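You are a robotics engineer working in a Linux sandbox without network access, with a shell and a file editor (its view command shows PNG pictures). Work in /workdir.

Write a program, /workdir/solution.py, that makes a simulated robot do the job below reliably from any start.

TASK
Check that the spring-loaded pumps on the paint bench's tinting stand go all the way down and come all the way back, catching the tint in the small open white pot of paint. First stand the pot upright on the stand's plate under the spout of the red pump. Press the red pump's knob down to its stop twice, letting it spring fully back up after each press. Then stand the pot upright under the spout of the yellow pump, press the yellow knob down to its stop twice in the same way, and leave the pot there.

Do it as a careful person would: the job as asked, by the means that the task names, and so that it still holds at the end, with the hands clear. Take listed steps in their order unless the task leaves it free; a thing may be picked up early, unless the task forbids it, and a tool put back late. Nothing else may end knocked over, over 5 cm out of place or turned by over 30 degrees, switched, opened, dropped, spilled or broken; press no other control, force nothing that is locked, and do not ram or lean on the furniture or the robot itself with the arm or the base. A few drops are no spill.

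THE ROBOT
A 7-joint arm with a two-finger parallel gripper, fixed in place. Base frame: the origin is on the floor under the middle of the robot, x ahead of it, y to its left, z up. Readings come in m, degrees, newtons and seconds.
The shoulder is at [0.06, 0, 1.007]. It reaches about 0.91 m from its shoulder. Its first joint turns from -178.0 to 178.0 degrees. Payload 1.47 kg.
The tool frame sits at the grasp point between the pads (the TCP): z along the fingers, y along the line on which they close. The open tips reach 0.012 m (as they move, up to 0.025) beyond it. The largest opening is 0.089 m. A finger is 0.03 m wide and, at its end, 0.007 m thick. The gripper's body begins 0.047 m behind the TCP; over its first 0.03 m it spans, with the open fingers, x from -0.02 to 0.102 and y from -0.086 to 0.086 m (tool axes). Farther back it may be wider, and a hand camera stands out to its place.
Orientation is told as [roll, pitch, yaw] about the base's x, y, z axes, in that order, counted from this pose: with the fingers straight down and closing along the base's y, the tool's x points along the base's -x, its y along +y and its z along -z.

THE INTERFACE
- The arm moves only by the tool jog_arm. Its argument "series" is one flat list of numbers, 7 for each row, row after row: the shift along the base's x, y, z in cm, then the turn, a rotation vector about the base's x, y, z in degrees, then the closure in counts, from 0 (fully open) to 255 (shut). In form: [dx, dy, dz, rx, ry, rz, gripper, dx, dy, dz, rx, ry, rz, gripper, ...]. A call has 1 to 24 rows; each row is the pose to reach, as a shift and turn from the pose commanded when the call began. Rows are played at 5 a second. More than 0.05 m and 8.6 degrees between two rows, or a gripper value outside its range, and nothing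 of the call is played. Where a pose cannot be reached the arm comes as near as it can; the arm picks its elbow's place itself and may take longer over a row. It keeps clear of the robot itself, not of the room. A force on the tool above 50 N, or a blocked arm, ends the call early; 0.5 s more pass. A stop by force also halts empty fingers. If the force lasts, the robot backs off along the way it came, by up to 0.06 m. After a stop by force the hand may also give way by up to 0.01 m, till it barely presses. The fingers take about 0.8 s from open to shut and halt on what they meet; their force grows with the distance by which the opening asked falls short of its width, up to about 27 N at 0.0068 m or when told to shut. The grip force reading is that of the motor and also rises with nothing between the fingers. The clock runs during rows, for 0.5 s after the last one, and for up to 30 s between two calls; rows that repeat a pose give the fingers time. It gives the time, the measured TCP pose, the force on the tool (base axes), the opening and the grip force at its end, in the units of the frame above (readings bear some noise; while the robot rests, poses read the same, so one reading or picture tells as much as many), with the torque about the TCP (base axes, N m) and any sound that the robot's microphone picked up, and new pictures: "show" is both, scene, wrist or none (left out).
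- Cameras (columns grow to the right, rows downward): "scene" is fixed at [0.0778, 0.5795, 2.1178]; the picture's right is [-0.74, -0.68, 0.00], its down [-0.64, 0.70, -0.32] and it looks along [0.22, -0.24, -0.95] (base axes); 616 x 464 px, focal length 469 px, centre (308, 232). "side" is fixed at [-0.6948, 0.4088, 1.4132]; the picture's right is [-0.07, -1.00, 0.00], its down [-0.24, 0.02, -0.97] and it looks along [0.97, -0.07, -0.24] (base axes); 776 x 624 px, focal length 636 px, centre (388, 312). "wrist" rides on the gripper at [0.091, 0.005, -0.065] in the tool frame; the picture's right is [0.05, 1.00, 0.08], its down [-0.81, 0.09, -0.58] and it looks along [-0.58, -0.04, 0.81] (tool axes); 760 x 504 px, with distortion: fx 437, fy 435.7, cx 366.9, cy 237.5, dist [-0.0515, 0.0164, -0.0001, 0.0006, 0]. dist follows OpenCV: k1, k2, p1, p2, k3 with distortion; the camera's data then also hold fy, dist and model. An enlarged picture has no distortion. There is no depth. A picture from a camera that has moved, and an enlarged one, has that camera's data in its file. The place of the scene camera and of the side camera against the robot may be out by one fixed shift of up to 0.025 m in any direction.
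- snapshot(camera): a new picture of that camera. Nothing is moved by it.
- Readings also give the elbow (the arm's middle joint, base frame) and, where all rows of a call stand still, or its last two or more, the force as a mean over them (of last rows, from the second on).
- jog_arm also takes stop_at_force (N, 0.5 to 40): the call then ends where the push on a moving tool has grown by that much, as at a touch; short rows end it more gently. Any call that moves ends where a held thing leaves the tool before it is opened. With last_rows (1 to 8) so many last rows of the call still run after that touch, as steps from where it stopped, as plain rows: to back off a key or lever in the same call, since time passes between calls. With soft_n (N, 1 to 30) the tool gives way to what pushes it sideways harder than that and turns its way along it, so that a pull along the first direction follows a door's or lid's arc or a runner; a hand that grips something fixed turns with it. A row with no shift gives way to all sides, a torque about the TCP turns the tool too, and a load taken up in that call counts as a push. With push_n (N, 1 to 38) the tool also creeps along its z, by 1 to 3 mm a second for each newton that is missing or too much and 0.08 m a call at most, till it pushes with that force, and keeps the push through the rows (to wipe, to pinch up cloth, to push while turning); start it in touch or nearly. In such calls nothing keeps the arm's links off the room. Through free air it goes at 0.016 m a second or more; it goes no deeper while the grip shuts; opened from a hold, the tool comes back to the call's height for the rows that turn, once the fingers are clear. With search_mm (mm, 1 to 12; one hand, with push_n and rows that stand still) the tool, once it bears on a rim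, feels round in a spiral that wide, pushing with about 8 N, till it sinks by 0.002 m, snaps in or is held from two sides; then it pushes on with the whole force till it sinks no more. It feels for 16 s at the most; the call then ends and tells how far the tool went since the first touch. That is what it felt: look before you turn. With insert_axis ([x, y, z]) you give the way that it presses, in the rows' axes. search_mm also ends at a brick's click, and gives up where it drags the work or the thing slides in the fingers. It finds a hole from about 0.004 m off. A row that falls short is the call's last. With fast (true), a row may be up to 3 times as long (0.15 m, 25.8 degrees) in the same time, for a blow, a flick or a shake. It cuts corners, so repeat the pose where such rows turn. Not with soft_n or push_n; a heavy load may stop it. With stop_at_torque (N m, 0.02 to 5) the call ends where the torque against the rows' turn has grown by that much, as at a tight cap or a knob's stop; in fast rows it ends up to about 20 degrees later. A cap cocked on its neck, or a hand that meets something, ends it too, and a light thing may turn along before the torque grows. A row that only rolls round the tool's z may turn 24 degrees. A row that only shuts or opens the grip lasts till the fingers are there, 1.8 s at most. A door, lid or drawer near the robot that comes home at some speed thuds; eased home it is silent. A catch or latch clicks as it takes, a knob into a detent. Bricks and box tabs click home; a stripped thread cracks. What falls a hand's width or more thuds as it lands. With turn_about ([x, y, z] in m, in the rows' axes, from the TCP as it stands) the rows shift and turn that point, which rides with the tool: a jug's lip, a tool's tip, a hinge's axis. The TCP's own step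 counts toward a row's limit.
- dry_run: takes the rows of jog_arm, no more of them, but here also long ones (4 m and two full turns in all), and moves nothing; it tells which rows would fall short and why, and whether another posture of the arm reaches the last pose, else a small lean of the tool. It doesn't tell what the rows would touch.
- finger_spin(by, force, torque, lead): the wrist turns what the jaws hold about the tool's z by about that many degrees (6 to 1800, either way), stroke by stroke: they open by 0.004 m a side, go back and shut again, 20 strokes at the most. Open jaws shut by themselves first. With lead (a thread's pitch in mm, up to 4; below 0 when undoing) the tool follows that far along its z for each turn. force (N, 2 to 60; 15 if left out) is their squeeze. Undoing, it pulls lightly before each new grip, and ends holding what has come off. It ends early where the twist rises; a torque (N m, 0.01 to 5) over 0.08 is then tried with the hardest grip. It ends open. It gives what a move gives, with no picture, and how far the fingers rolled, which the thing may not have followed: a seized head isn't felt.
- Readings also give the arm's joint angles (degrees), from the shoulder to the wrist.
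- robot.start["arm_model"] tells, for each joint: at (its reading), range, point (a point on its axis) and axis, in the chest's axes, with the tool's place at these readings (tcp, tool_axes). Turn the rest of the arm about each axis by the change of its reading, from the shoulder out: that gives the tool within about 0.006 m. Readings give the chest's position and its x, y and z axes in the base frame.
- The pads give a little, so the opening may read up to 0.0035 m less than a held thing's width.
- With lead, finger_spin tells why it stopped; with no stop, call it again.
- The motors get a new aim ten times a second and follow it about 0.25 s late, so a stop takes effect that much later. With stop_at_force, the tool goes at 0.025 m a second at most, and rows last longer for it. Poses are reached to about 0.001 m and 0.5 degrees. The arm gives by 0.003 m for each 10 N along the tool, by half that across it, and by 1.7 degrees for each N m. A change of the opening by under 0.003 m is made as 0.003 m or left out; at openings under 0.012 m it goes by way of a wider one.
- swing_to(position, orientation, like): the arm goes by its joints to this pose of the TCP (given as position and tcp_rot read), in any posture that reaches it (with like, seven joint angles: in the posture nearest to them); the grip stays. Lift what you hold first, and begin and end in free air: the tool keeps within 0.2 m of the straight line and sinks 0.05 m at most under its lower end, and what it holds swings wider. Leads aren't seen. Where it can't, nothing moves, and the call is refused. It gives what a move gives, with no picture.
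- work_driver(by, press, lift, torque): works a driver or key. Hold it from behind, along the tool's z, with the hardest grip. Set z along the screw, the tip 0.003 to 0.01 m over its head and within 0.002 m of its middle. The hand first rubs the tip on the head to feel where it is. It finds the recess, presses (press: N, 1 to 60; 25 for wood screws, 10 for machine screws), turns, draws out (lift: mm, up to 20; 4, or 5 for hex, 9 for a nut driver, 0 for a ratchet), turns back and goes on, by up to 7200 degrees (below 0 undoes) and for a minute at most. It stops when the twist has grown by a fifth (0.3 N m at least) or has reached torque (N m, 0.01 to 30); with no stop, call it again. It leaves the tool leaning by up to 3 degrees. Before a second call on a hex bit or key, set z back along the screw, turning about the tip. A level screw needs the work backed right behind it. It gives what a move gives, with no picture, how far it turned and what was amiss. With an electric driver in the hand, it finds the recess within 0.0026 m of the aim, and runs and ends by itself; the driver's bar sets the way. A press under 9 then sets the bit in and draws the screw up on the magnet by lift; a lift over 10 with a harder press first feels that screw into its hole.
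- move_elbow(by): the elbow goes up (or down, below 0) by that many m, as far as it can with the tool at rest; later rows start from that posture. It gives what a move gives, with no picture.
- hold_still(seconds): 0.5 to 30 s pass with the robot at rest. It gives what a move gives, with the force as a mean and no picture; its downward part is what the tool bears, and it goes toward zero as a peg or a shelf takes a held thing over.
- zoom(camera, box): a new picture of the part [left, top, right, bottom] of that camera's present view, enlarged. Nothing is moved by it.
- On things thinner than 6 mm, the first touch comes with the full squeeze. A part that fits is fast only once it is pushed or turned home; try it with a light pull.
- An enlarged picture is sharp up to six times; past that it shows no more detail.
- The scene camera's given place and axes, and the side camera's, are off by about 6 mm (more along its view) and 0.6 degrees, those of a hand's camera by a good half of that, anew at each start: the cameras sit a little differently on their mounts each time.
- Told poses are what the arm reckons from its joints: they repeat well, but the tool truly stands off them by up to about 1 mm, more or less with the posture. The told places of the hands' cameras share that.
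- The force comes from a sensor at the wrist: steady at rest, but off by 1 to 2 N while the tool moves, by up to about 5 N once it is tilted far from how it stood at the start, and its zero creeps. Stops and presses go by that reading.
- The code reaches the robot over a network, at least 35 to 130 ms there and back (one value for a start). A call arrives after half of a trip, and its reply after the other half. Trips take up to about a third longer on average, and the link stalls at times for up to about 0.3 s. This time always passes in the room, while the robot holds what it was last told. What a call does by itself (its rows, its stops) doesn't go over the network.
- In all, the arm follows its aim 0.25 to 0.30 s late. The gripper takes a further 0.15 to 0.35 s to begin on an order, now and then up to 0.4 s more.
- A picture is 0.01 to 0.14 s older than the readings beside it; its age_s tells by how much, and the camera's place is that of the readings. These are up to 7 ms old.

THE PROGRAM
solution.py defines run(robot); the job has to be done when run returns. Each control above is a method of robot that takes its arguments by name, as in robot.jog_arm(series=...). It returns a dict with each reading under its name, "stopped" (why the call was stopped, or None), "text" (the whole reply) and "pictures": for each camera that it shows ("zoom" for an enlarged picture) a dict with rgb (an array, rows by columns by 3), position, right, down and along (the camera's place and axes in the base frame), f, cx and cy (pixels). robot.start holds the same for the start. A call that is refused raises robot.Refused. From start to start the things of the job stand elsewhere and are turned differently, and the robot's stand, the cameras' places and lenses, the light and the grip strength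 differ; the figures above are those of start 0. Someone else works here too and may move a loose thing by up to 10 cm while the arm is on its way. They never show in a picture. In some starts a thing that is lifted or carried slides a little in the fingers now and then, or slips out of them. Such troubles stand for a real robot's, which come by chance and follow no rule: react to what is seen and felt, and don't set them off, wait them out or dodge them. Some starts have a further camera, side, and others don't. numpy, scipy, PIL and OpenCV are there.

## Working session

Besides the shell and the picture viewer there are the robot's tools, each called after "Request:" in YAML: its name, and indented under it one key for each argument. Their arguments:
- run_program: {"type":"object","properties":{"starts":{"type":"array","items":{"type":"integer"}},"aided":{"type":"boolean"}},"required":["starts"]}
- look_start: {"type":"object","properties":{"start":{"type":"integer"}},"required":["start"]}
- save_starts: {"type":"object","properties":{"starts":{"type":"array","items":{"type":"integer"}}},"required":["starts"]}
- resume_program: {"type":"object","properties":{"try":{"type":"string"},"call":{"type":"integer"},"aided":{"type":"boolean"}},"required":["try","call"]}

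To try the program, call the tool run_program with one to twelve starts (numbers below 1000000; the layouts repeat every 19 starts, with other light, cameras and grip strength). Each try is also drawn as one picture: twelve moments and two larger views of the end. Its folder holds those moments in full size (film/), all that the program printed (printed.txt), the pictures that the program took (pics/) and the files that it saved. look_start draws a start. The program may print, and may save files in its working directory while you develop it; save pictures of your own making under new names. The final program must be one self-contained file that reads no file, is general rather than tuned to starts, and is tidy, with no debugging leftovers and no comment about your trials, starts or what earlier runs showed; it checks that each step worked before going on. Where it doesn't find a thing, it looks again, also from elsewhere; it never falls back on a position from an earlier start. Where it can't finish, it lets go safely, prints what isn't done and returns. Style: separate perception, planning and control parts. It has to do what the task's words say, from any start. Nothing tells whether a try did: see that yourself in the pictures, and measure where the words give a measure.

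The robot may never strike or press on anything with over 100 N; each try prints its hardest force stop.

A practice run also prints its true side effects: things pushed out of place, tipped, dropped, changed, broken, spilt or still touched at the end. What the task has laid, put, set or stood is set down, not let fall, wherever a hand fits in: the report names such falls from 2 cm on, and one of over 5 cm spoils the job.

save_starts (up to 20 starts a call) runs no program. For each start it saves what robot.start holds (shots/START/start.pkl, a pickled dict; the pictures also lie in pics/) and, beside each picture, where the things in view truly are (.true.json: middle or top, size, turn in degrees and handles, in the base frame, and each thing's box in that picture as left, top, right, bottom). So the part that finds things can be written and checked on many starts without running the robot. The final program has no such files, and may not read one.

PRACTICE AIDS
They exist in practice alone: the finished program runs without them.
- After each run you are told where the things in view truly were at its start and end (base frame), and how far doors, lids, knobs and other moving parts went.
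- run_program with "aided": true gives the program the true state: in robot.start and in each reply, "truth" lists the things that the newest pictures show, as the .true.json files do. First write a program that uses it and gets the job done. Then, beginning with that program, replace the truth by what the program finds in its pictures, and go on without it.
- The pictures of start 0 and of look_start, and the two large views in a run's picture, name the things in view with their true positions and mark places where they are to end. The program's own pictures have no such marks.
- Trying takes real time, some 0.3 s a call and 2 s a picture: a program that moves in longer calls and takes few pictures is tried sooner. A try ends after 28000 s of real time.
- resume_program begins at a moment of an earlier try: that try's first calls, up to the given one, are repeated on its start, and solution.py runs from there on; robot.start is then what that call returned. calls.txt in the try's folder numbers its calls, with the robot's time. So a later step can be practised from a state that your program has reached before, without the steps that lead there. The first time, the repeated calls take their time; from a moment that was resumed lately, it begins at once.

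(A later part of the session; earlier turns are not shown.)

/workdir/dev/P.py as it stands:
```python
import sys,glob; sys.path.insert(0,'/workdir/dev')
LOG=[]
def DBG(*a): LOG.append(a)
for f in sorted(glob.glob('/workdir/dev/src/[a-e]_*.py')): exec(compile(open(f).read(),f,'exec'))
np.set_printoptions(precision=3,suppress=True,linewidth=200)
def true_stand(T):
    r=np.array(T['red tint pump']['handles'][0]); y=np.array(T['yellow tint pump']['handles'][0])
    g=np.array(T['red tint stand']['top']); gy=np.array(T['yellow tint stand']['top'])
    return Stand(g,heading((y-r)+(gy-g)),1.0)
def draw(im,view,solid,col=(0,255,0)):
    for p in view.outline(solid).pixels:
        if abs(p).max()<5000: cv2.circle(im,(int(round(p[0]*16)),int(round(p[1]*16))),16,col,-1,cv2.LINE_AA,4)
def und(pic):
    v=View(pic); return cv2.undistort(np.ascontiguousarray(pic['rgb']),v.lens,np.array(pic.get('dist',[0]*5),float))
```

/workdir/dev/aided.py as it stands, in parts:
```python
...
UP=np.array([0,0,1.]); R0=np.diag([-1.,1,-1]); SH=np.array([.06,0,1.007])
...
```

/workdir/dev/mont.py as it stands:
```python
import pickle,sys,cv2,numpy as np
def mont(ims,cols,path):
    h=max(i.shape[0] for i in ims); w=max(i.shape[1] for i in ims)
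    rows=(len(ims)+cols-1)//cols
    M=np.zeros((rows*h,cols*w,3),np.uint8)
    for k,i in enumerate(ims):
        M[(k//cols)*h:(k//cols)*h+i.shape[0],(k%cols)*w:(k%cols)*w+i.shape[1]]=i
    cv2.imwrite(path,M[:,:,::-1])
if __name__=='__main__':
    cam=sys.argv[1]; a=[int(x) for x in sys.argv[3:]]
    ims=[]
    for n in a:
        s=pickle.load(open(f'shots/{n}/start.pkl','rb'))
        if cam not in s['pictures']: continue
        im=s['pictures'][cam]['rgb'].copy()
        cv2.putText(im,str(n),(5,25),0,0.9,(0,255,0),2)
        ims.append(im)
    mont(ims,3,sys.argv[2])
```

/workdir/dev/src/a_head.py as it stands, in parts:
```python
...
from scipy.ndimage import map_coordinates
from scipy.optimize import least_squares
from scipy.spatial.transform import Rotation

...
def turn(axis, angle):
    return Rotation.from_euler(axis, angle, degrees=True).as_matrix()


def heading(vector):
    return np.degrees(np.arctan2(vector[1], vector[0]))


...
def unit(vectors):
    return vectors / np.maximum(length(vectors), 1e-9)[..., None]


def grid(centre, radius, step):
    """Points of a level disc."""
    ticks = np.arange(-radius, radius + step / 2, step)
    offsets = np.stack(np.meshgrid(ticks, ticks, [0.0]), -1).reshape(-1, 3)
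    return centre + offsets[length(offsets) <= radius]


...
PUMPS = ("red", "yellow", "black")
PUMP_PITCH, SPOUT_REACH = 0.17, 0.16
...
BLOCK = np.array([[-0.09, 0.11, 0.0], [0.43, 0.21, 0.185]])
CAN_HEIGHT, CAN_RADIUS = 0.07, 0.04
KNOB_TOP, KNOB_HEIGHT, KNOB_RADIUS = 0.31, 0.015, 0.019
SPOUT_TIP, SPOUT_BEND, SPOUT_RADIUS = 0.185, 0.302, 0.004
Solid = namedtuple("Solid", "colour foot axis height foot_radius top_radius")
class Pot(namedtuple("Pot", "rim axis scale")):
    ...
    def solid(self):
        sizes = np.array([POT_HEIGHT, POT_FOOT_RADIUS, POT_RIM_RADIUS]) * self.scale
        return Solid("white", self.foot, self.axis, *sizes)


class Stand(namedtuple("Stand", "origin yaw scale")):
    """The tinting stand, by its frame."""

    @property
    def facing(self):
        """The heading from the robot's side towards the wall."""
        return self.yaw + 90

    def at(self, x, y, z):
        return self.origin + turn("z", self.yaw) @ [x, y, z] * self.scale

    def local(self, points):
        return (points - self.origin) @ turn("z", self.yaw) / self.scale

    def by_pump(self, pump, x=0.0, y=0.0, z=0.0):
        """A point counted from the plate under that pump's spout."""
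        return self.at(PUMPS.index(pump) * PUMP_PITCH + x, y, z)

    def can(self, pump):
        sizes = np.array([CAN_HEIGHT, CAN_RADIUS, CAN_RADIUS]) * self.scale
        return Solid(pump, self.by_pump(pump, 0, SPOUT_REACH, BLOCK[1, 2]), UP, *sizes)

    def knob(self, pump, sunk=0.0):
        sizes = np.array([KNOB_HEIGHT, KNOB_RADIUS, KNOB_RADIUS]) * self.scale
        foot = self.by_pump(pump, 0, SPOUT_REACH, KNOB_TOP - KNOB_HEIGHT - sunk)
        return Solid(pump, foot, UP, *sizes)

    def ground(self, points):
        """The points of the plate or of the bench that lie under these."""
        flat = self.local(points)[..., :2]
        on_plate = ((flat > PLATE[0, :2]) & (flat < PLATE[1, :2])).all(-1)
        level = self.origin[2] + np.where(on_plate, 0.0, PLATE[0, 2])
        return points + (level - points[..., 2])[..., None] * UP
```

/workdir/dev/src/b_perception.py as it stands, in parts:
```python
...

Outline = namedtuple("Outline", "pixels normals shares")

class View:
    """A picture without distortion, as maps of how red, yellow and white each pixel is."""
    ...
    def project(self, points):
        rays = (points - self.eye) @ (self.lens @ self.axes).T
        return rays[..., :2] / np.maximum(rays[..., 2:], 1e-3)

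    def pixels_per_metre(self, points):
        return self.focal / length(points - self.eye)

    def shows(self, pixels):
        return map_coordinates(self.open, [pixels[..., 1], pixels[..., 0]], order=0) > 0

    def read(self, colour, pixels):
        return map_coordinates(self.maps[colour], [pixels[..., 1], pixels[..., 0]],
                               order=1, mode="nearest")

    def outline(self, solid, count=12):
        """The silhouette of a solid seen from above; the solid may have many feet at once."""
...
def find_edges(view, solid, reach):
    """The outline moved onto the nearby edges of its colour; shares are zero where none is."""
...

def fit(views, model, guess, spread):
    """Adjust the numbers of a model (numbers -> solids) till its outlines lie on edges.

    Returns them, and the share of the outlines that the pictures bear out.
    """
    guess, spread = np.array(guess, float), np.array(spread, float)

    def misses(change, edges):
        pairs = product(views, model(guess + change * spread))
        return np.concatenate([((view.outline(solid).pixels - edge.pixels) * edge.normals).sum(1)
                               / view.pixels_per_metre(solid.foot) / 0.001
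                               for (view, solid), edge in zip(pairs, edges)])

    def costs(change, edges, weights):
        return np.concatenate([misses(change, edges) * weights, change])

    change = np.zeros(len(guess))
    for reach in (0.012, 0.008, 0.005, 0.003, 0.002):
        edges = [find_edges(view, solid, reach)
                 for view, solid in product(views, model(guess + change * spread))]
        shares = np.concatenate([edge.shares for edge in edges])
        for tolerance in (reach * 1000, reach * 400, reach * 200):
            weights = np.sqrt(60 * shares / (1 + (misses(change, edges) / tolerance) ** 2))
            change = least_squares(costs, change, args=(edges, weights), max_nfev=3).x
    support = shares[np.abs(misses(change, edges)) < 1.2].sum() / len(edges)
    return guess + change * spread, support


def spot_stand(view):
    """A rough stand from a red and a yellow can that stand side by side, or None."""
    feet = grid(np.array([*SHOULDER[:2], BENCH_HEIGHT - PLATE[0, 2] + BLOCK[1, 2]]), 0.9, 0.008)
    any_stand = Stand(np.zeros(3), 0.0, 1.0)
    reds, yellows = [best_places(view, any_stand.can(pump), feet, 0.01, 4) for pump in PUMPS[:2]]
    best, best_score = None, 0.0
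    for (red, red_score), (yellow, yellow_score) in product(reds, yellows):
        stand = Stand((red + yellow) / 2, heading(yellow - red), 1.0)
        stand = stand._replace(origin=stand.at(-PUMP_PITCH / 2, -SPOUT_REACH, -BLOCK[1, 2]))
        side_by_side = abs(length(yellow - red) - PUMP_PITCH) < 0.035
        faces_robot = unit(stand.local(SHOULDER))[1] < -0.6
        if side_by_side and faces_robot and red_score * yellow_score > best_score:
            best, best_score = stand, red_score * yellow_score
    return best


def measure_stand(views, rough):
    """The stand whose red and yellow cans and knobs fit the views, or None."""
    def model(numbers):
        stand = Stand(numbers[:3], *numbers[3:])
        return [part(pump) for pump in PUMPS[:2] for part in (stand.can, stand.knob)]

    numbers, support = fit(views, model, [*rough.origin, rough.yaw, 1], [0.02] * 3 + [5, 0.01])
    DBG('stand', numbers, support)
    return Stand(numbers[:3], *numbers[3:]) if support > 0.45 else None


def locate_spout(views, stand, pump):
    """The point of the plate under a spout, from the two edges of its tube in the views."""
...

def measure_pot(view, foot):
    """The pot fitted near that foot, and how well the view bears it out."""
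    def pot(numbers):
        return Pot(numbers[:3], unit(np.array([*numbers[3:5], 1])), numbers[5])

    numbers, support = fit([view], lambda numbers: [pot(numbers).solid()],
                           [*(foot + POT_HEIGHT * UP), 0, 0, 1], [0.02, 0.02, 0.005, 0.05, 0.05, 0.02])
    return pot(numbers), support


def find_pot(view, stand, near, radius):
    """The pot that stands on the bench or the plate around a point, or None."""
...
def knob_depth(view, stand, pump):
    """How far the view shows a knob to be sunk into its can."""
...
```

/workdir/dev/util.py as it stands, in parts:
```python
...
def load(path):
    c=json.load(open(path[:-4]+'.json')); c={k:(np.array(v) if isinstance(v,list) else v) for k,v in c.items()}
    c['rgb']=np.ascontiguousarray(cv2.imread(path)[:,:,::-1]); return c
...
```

```bash
cd /workdir/dev && cat >> src/b_perception.py <<'E'
def finger_blinds(pose, width):
    """For each finger, corners of the space that it and its links fill."""
    sections = [(0.025, -0.002, 0.012), (-0.015, -0.002, 0.03), (-0.04, -0.002, 0.06)]
    corners = np.array([(x, width / 2 + y, z) for z, *ys in sections for y in ys
                        for x in (-0.018, 0.018)])
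    return [pose.position + corners * [1, side, 1] @ pose.axes.T for side in (-1, 1)]


E
cat >> P.py <<'E'
def wview(o):
    pose=Pose(np.array(o['position']),turn('xyz',o['tcp_rot'])@FINGERS_DOWN)
    return View(o['pictures']['wrist'],finger_blinds(pose,o['width']))
E
cat > t_rec.py <<'E'
from P import *
import pickle,time
from mont import mont
ims=[]
for d in ['006_start3','006_start10','007_start12','007_start13']:
    rec=pickle.load(open(f'/workdir/runs/{d}/rec.pkl','rb')); ts=true_stand(rec[0][2]); print(d)
    vs=[wview(o) for tag,o,T in rec if tag.startswith('survey')]
    r=spot_stand(vs[0]); t=time.time()
    if r is None: print('none'); r=spot_stand(vs[1])
    s1=measure_stand(vs[:1],r); s=measure_stand(vs,s1)
    for a in (r,s1,s): print('  stand',ts.local(a.origin)*1000,a.yaw-ts.yaw,a.scale)
    for p in PUMPS[:2]: print('  spout',(ts.local(locate_spout(vs,s,p))-ts.local(ts.by_pump(p)))*1000)
    print('  ',[round(l[-1],2) for l in LOG],time.time()-t); LOG.clear()
    for tag,o,T in rec:
        v=wview(o); im=und(o['pictures']['wrist'])
        if tag.startswith('survey'):
            for p in PUMPS[:2]: draw(im,v,s.can(p)); draw(im,v,s.knob(p))
            im[v.open==0]//=2; im[v.open==0,2]+=50; ims.append(im)
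        if tag in('pot1','pot3','placed','check'):
            c=np.array(T['tinting pot']['centre']); t=time.time()
            p=find_pot(v,s,c,.03 if tag=='pot3' else .35)
            print('  ',tag,None if p is None else (np.round((p.rim-c-UP*.045)*1000,1),round(p.tilt,1),round(p.scale,3)),[(round(float(l[2]),2),round(float(l[3]),2)) for l in LOG],'%.1f'%(time.time()-t),[round(knob_depth(v,s,k)*1000,1) for k in PUMPS[:2]] if tag=='check' else ''); LOG.clear()
            if p is not None: draw(im,v,p.solid())
            if len(ims)%6: ims.append(im)
mont([cv2.resize(i,None,fx=.45,fy=.45,interpolation=cv2.INTER_AREA) for i in ims],6,'a.png')
E
python t_rec.py | sed 's/np.float64//g; s/array//g'
```

```text
006_start3
  stand [-0.692 -6.951  2.   ] -0.7764287969395696 1.0
  stand [ 0.323 -1.22   4.036] -0.6599495561695505 0.9981062898703853
  stand [-2.432  0.107 -2.872] -0.719868415521205 1.0116523764990473
  spout [-1.15   1.642 -2.872]
  spout [ 2.217 -8.202 -2.872]
   [(0.83), (0.82), (0.64), (0.48)] 0.5580403804779053
   pot1 (([ 0.8,  0.1, -0.5]), (0.9), (1.01)) [(0.89, 1.0)] 0.1 
   pot3 (([0.8, 1.3, 2. ]), (0.8), (1.004)) [(0.72, 0.93)] 0.1 
   placed (([ 0.7, -0. , -0.1]), (0.9), (1.012)) [(0.88, 1.0)] 0.1 
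   check (([-0.1, -1.3, -0.5]), (1.2), (1.013)) [(0.77, 0.99)] 0.1 [(0.0), (0.0)]
   pot1 (([ 0.6,  0.1, -0.1]), (1.1), (1.012)) [(0.82, 1.0)] 0.1 
   pot3 (([1.2, 1.4, 2.1]), (1.0), (1.004)) [(0.84, 0.91)] 0.1 
   placed (([ 0.7,  0.2, -0.1]), (0.7), (1.01)) [(0.76, 1.0)] 0.1 
   check (([-0.9, -0.8, -0.7]), (1.3), (1.012)) [(0.64, 0.99)] 0.1 [(0.0), (0.0)]
006_start10
  stand [  2.953 -12.655   5.   ] -0.27154194568450407 1.0
  stand [ 3.105 -0.379  1.652] -0.37016664085462025 0.997265027501144
  stand [-0.919  2.832 -7.639] -0.43419667395184547 1.0169738720808341
  spout [-0.26   3.585 -7.639]
  spout [ 3.091 -4.781 -7.639]
   [(0.8), (0.8), (0.48), (0.47)] 0.5907628536224365
   pot1 (([ 3.3, -2.5, -2.5]), (1.6), (1.019)) [(0.65, 0.99)] 0.1 
   pot3 (([ 2.4, -0.8,  1.1]), (1.2), (1.008)) [(0.33, 0.69)] 0.1 
   placed (([ 2.8, -4. , -2.8]), (1.5), (1.019)) [(0.81, 0.98)] 0.1 
   check (([-1.3, -2.7, -4.5]), (2.6), (1.018)) [(0.56, 0.96)] 0.1 [(0.0), (0.0)]
   pot1 (([ 3.2, -3.5, -2.9]), (1.5), (1.019)) [(0.82, 0.98)] 0.1 
   pot3 (([ 5.6, -4.1,  1. ]), (0.5), (1.008)) [(0.49, 0.61)] 0.1 
   placed (([ 1.1, -4.4, -3. ]), (1.3), (1.018)) [(0.82, 0.99)] 0.1 
   check (([-2.2, -2.6, -4.3]), (1.4), (1.019)) [(0.54, 0.98)] 0.1 [(0.0), (0.0)]
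007_start12
  stand [-6.143 -2.26   7.   ] -2.693325517116925 1.0
  stand [ 6.611 -3.349  9.411] 0.31858978476943633 0.9984941520232763Traceback (most recent call last):
  File "/workdir/dev/t_rec.py", line 11, in <module>
    for a in (r,s1,s): print('  stand',ts.local(a.origin)*1000,a.yaw-ts.yaw,a.scale)
                                                ^^^^^^^^
AttributeError: 'NoneType' object has no attribute 'origin'
```

View /workdir/dev/a.png

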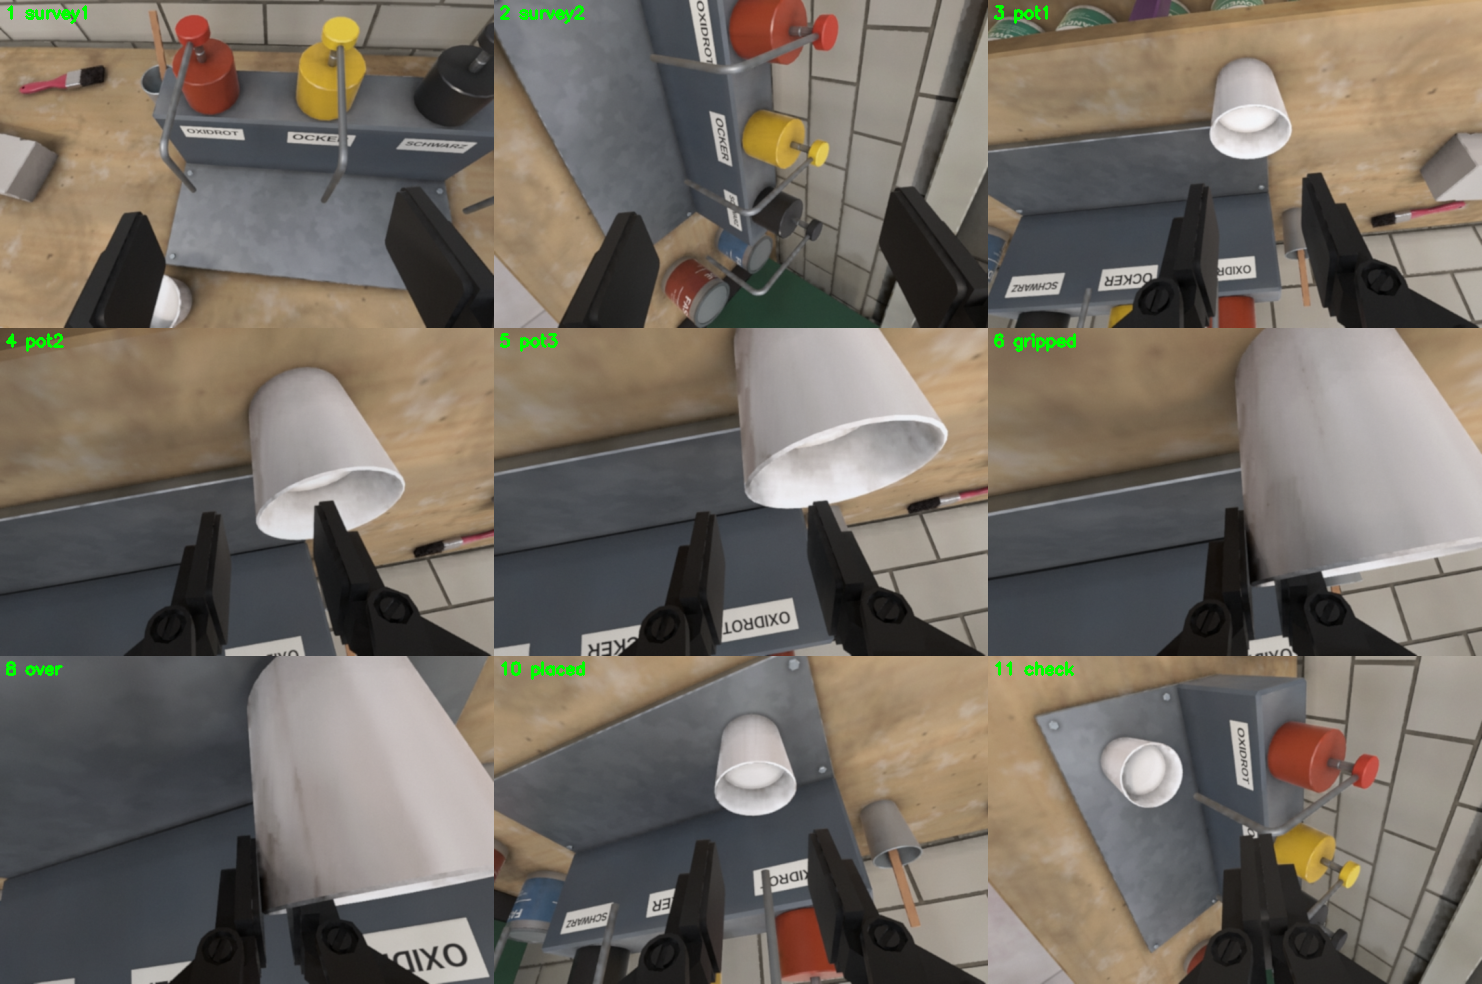

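```bash
cd /workdir/dev && python - <<'E'
import re
a=open('src/a_head.py').read()
a=a.replace('"origin yaw scale"','"origin yaw"').replace(' @ [x, y, z] * self.scale',' @ [x, y, z]').replace('@ turn("z", self.yaw) / self.scale','@ turn("z", self.yaw)')
i=a.index('    def can(self'); j=a.index('    def ground(')
a=a[:i]+'''    def can(self, pump):
        foot = self.by_pump(pump, 0, SPOUT_REACH, BLOCK[1, 2])
        return Solid(pump, foot, UP, CAN_HEIGHT, CAN_RADIUS, CAN_RADIUS)

    def knob(self, pump, sunk=0.0):
        foot = self.by_pump(pump, 0, SPOUT_REACH, KNOB_TOP - KNOB_HEIGHT - sunk)
        return Solid(pump, foot, UP, KNOB_HEIGHT, KNOB_RADIUS, KNOB_RADIUS)

'''+a[j:]
a=a.replace('from scipy.optimize import least_squares\n','')
open('src/a_head.py','w').write(a)
b=open('src/b_perception.py').read()
i=b.index('def fit('); j=b.index('def spot_stand')
b=b[:i]+'''def fit(view, model, guess, spread):
    """Adjust the numbers of a model (numbers -> solids) till its outlines lie on edges.

    Returns them, and the share of the outlines that the picture bears out.
    """
    guess, spread = np.array(guess, float), np.array(spread, float)

    def misses(change, edges):
        solids = model(guess + change * spread)
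        return np.concatenate([((view.outline(solid).pixels - edge.pixels) * edge.normals).sum(1)
                               / view.pixels_per_metre(solid.foot)
                               for solid, edge in zip(solids, edges)])

    change, steps = np.zeros(len(guess)), np.eye(len(guess))
    for reach in (0.012, 0.008, 0.005, 0.003, 0.002):
        edges = [find_edges(view, solid, reach) for solid in model(guess + change * spread)]
        shares = np.concatenate([edge.shares for edge in edges])
        for tolerance in (reach, reach / 2, reach / 4):
            miss = misses(change, edges)
            slopes = np.array([misses(change + step / 100, edges) - miss for step in steps]) * 100
            weighted = slopes * shares / (1 + (miss / tolerance) ** 2) / OUTLINE_NOISE ** 2
            change -= np.linalg.solve(weighted @ slopes.T + steps, weighted @ miss + change)
    support = shares[np.abs(misses(change, edges)) < 0.0012].sum() / len(edges)
    return guess + change * spread, support


'''+b[j:]
b=b.replace('Outline = namedtuple("Outline", "pixels normals shares")','OUTLINE_NOISE = 0.00015  # of a whole outline, after averaging along it\n\nOutline = namedtuple("Outline", "pixels normals shares")')
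b=b.replace('Stand(np.zeros(3), 0.0, 1.0)','Stand(np.zeros(3), 0.0)').replace('heading(yellow - red), 1.0)','heading(yellow - red))')
i=b.index('def measure_stand'); j=b.index('def measure_pot')
b=b[:i]+'''def find_stand(view):
    """The stand whose red and yellow cans and knobs fit a near view, or None."""
    rough = spot_stand(view)
    if rough is None:
        return None

    def model(numbers):
        stand = Stand(numbers[:3], numbers[3])
        return [part(pump) for pump in PUMPS[:2] for part in (stand.can, stand.knob)]

    numbers, support = fit(view, model, [*rough.origin, rough.yaw], [0.02, 0.02, 0.02, 5])
    DBG('stand', numbers, support)
    return Stand(numbers[:3], numbers[3]) if support > 0.5 else None


def spout_offset(sightings, pump):
    """Where a spout hangs, counted from its usual place, by the two edges of its tube.

    The sightings are views, each with the stand as it shows it.
    """
    offsets = grid(np.zeros(3), 0.02, 0.001)
    tubes = offsets[:, None] + np.linspace(SPOUT_TIP + 0.005, SPOUT_BEND - 0.02, 20)[:, None] * UP
    scores = np.zeros(len(offsets))
    for (view, stand), side in product(sightings, (-1, 1)):
        points = stand.by_pump(pump) + tubes
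        outwards = side * unit(np.cross(UP, view.eye - points))
        inner, outer = [view.project(points + outwards * (SPOUT_RADIUS + step))
                        for step in (-0.001, 0.001)]
        edge = np.abs(view.read("white", inner) - view.read("white", outer))
        scores += (np.tanh(edge / 0.05) * view.shows(inner) * view.shows(outer)).mean(1)
    DBG('spout', offsets[scores.argmax()], np.median(scores) / 2 / len(sightings), scores.max() / 2 / len(sightings))
    return offsets[scores.argmax()]


'''+b[j:]
b=b.replace('fit([view],','fit(view,')
open('src/b_perception.py','w').write(b)
p=open('P.py').read().replace('(gy-g)),1.0)','(gy-g)))'); open('P.py','w').write(p)
t=open('t_rec.py').read()
i=t.index('    r=spot_stand'); j=t.index("    print('  ',[round(l")
t=t[:i]+'''    t=time.time(); ss=[find_stand(v) for v in vs]; si=[(v,s) for v,s in zip(vs,ss) if s]
    for a in ss: print('  stand',a and (ts.local(a.origin)*1000,round(a.yaw-ts.yaw,1)))
    s=ss[0]
    for p in PUMPS[:2]: print('  spout',spout_offset(si,p)@turn('z',s.yaw)*1000)
'''+t[j:]
t=t.replace("            for p in PUMPS[:2]: draw(im,v,s.can(p)); draw(im,v,s.knob(p))","            s2=find_stand(v) or s; LOG.clear()\n            for p in PUMPS[:2]: draw(im,v,s2.can(p)); draw(im,v,s2.knob(p)); draw(im,v,Solid('',s2.by_pump(p,0,0,SPOUT_TIP),UP,.11,.004,.004))")
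t=t.replace("            if len(ims)%6: ims.append(im)\n","").replace("fx=.45,fy=.45","fx=.8,fy=.8").replace("],6,","],3,")
open('t_rec.py','w').write(t)
E
python t_rec.py | sed 's/np.float64//g; s/array//g'
```

```text
006_start3
  stand (([-0.005, -1.01 ,  3.115]), (-0.7))
  stand (([-3.861, -1.932,  2.761]), (-0.8))
  spout [1.265 1.549 0.   ]
  spout [ 1.977 -5.486  0.   ]
   [(0.84), (0.85), (0.63), (0.48)] 0.33032965660095215
   pot1 (([-0.3,  2.5,  2.5]), (0.9), (0.998)) [(0.9, 1.0)] 0.1 
   pot3 (([0.4, 1.6, 2.2]), (0.8), (1.0)) [(0.66, 0.93)] 0.0 
   placed (([0.5, 2.5, 2.8]), (0.9), (0.999)) [(0.89, 1.0)] 0.1 
   check (([-1.4, -0.1,  3.6]), (1.2), (1.003)) [(0.79, 0.98)] 0.1 [(0.0), (0.0)]
   pot1 (([0.4, 2.7, 2.8]), (1.1), (0.999)) [(0.83, 1.0)] 0.1 
   pot3 (([0.9, 1.9, 2.3]), (1.0), (1.0)) [(0.86, 0.91)] 0.0 
   placed (([1.3, 2.7, 2.9]), (0.7), (0.998)) [(0.77, 1.0)] 0.1 
   check (([-1.9,  0.9,  3.5]), (1.3), (1.001)) [(0.62, 0.99)] 0.1 [(0.0), (0.0)]
006_start10
  stand (([ 2.629, -0.088,  0.286]), (-0.4))
  stand (([-3.013,  0.452,  1.5  ]), (-0.3))
  spout [2.064 0.86  0.   ]
  spout [ 0.515 -7.052  0.   ]
   [(0.81), (0.91), (0.5), (0.45)] 0.3032412528991699
   pot1 (([2.4, 0.8, 0.9]), (1.6), (1.004)) [(0.68, 0.99)] 0.1 
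   pot3 (([ 1.9, -0.1,  1.4]), (1.1), (1.002)) [(0.42, 0.7)] 0.0 
   placed (([ 2.3, -0.4,  0.8]), (1.5), (1.003)) [(0.81, 0.98)] 0.1 
   check (([-1.7, -2. , -2. ]), (7.8), (0.985)) [(0.55, 0.62)] 0.1 [(0.0), (0.0)]
   pot1 (([2.7, 0.1, 0.7]), (1.5), (1.003)) [(0.82, 0.98)] 0.1 
   pot3 (([ 2.1, -1. ,  1.3]), (1.1), (1.001)) [(0.55, 0.67)] 0.0 
   placed (([ 1.8, -0.8,  0.6]), (1.4), (1.002)) [(0.83, 0.99)] 0.1 
   check (([-3.4, -1. ,  1.2]), (1.4), (1.005)) [(0.6, 0.98)] 0.1 [(0.0), (0.0)]
007_start12
  stand (([ 6.457, -3.239,  8.636]), (0.3))
  stand (([-4.878, -2.583,  9.378]), (0.3))
  spout [-0.813  2.083  0.   ]
  spout [-0.742  0.671  0.   ]
   [(0.75), (0.87), (0.81), (0.74)] 0.3121755123138428
   pot1 (([-11.4,  -2.2,   6.2]), (1.4), (0.993)) [(0.9, 1.0)] 0.1 
   pot3 (([-9.4, -2.6,  3. ]), (1.2), (0.995)) [(0.45, 0.65)] 0.0 
   placed (([-10.9,   1. ,   6.7]), (1.6), (0.994)) [(0.93, 1.0)] 0.1 
   check (([-3.8,  3.6,  9.4]), (1.9), (1.005)) [(0.82, 0.99)] 0.1 [(0.5), (0.2)]
   check (([-3.9,  3. ,  9. ]), (1.6), (1.003)) [(0.66, 0.99)] 0.1 [(0.6), (0.0)]
   pot1 (([-12.2,   0.2,   6.6]), (2.0), (0.994)) [(0.93, 0.98)] 0.1 
   pot3 (([-9.9, -0.4,  3.7]), (1.4), (0.996)) [(0.55, 0.65)] 0.0 
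   placed (([-10.1,   5.2,   6.5]), (1.9), (0.994)) [(0.94, 1.0)] 0.1 
   check (([-2.7,  4.2,  9.3]), (1.5), (1.004)) [(0.8, 1.0)] 0.1 [(0.0), (0.9)]
   check (([-3.4,  4.2,  9.2]), (1.7), (1.004)) [(0.79, 0.99)] 0.1 [(0.0), (1.0)]
007_start13
  stand (([-3.137,  1.286,  2.535]), (-0.5))
  stand (([-4.772, -0.935, -2.269]), (-0.7))
  spout [2.129 0.685 0.   ]
  spout [-0.714 -0.7    0.   ]
   [(0.79), (0.88), (0.74), (0.7)] 0.3032674789428711
   pot1 (([-5.7,  1.6,  1.3]), (1.2), (0.996)) [(0.89, 1.0)] 0.1 
   pot3 (([-3.8,  0.3, -0.9]), (1.1), (0.998)) [(0.54, 0.78)] 0.0 
   placed (([-3.8,  4.6,  0.6]), (1.2), (0.994)) [(0.94, 1.0)] 0.1 
   check (([1.2, 5.8, 2.1]), (1.1), (0.997)) [(0.84, 1.0)] 0.1 [(0.2), (0.6)]
   check (([1.1, 6. , 2.1]), (1.2), (0.997)) [(0.75, 1.0)] 0.1 [(0.2), (0.6)]
   pot1 (([-3.4,  4.3,  0.9]), (1.3), (0.995)) [(0.91, 1.0)] 0.1 
   pot3 (([-2.7,  2.1, -1.4]), (0.9), (0.997)) [(0.72, 0.81)] 0.0 
   placed (([-2.2,  5.5,  0.7]), (1.0), (0.994)) [(0.92, 1.0)] 0.1 
   check (([1.7, 6.2, 2.3]), (1.1), (0.999)) [(0.82, 1.0)] 0.1 [(0.0), (0.7)]
   check (([1.5, 6.4, 2.2]), (1.2), (0.998)) [(0.82, 1.0)] 0.1 [(0.0), (0.8)]
```

View /workdir/dev/a.png

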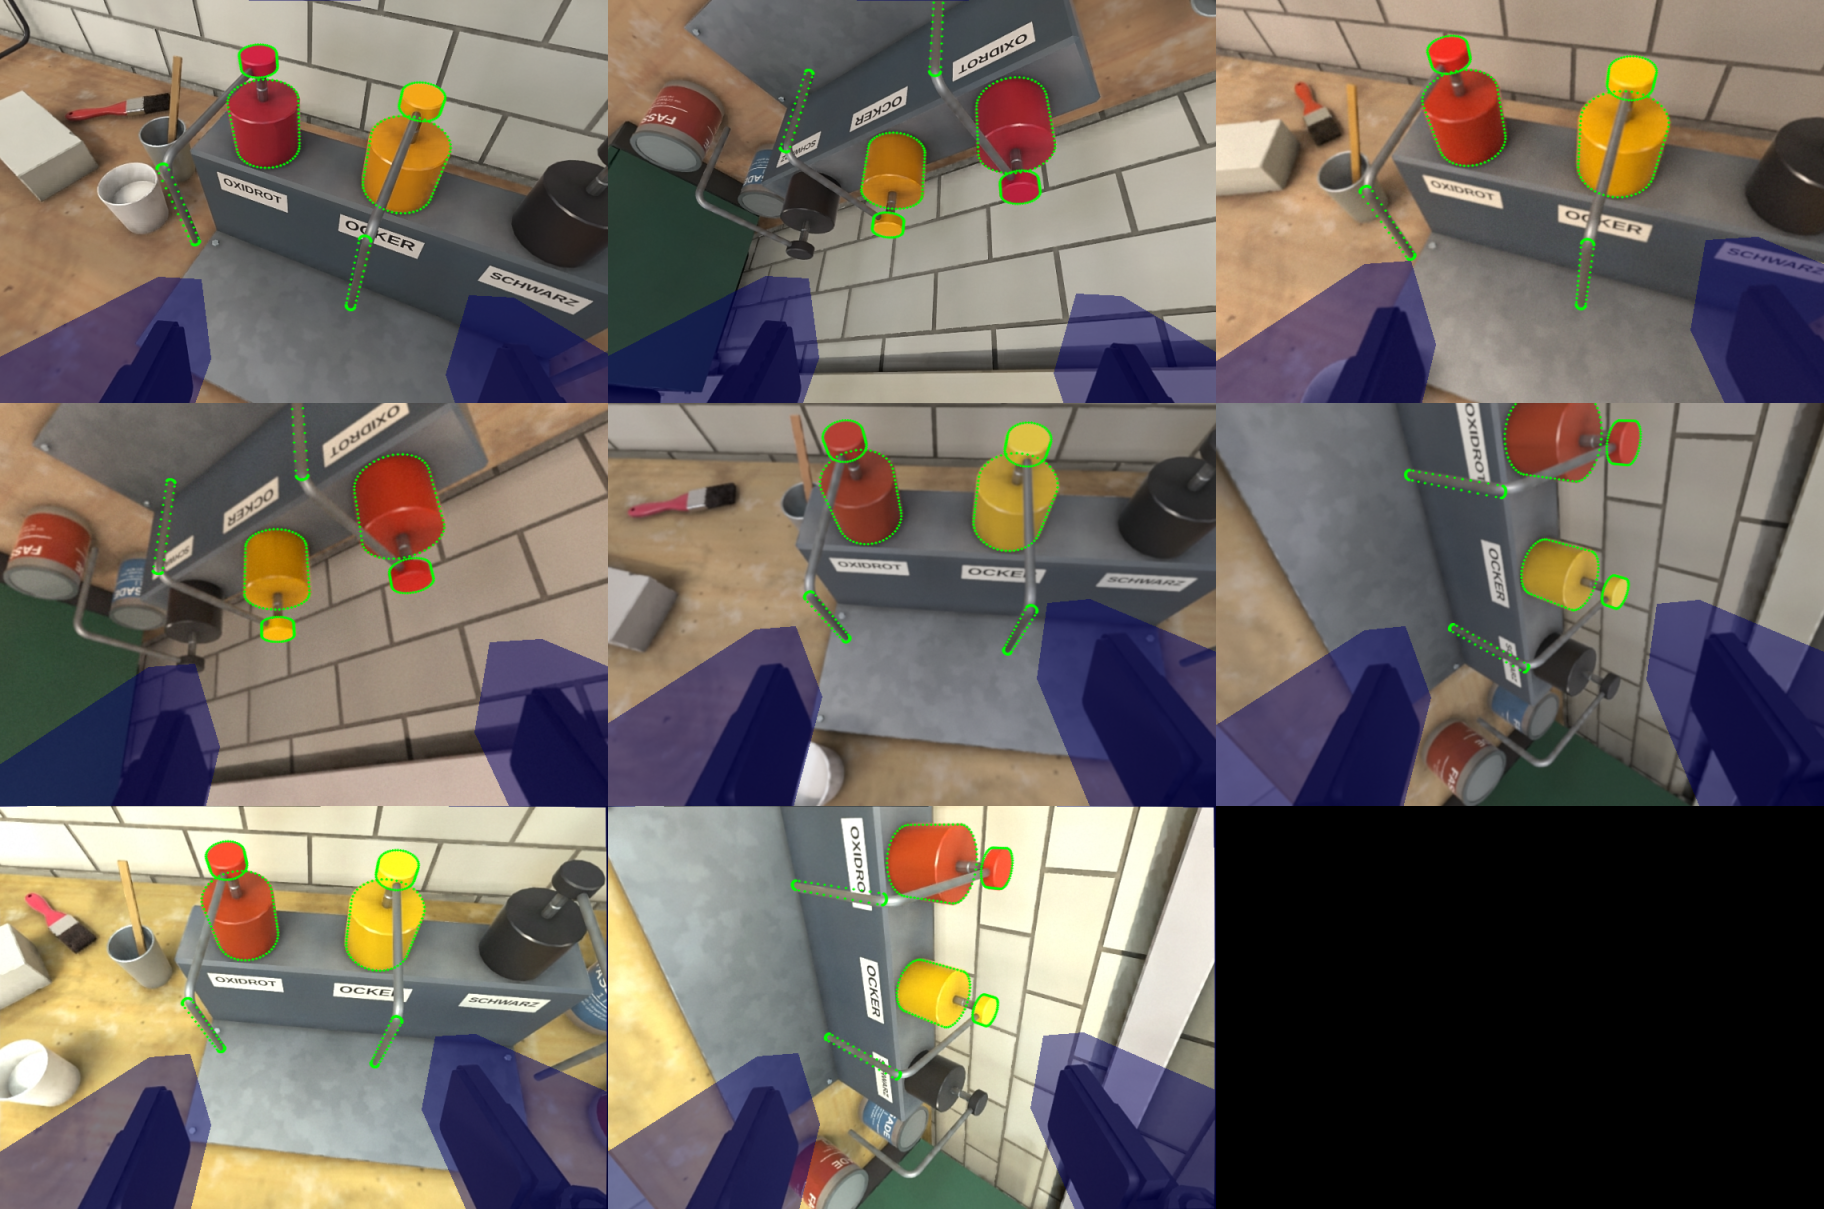

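```bash
cd /workdir/dev && cat > t_cal.py <<'E'
from P import *
import pickle
for d in ['006_start3','006_start10','007_start12','007_start13']:
    rec=pickle.load(open(f'/workdir/runs/{d}/rec.pkl','rb')); ts=true_stand(rec[0][2]); print(d)
    for tag,o,T in rec:
        v=wview(o)
        if tag in('survey1','survey2','check'):
            LOG.clear(); s=find_stand(v)
            if s: print('  stand',tag,np.round(v.axes@(s.at(.085,.16,.24)-ts.at(.085,.16,.24))*1000,1),round(s.yaw-ts.yaw,1),round(LOG[-1][-1],2))
        if tag in('pot1','pot3'):
            c=np.array(T['tinting pot']['centre']); p=find_pot(v,ts,c,.03)
            if p: print('  pot  ',tag,np.round(v.axes@(v.eye+(p.rim-v.eye)/p.scale-c-UP*.045)*1000,1))
E
python t_cal.py | sed 's/np.float64//g; s/array//g'
```

```text
006_start3
  stand survey1 [ 0.9  0.  -4. ] -0.7 0.84
  stand survey2 [-0.6  0.5 -4.4] -0.8 0.85
  pot   pot1 [ 0.8  0.2 -2.8]
  pot   pot3 [ 1.2  1.3 -2.1]
  pot   pot1 [ 0.6  0.3 -3.6]
  pot   pot3 [ 1.3  1.2 -2.6]
006_start10
  stand survey1 [ 3.2  1.1 -1.5] -0.4 0.81
  stand survey2 [ 1.7  0.6 -1.9] -0.3 0.91
  pot   pot1 [ 2.6  0.6 -1.9]
  pot   pot3 [ 1.9  1.3 -0.3]
  pot   pot1 [ 2.7  0.7 -1.1]
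  pot   pot3 [2.1 1.4 0.4]
007_start12
  stand survey1 [ 4.7 -0.7 -9.5] 0.3 0.75
  stand survey2 [ 5.3 -0.8 -9.8] 0.3 0.87
  pot   pot1 [ 5.5 -1.7 -9.5]
  pot   pot3 [ 4.3 -1.4 -8.6]
  stand check [  5.3  -1.7 -10.5] 0.7 0.67
  stand check [  4.4  -1.5 -10.1] 0.7 0.66
  pot   pot1 [  5.   -1.8 -10.8]
  pot   pot3 [ 3.9 -0.6 -9.3]
007_start13
  stand survey1 [-1.8 -1.8 -1.9] -0.5 0.79
  stand survey2 [-3.1 -2.2 -1.5] -0.7 0.88
  pot   pot1 [-2.6 -2.3 -3.7]
  pot   pot3 [-2.3 -1.7 -2.4]
  stand check [-3.  -2.3 -1.1] 0.2 0.68
  stand check [-3.1 -2.1 -0.9] 0.0 0.68
  pot   pot1 [-2.1 -2.5 -2.9]
  pot   pot3 [-2.1 -2.2 -1.8]
```

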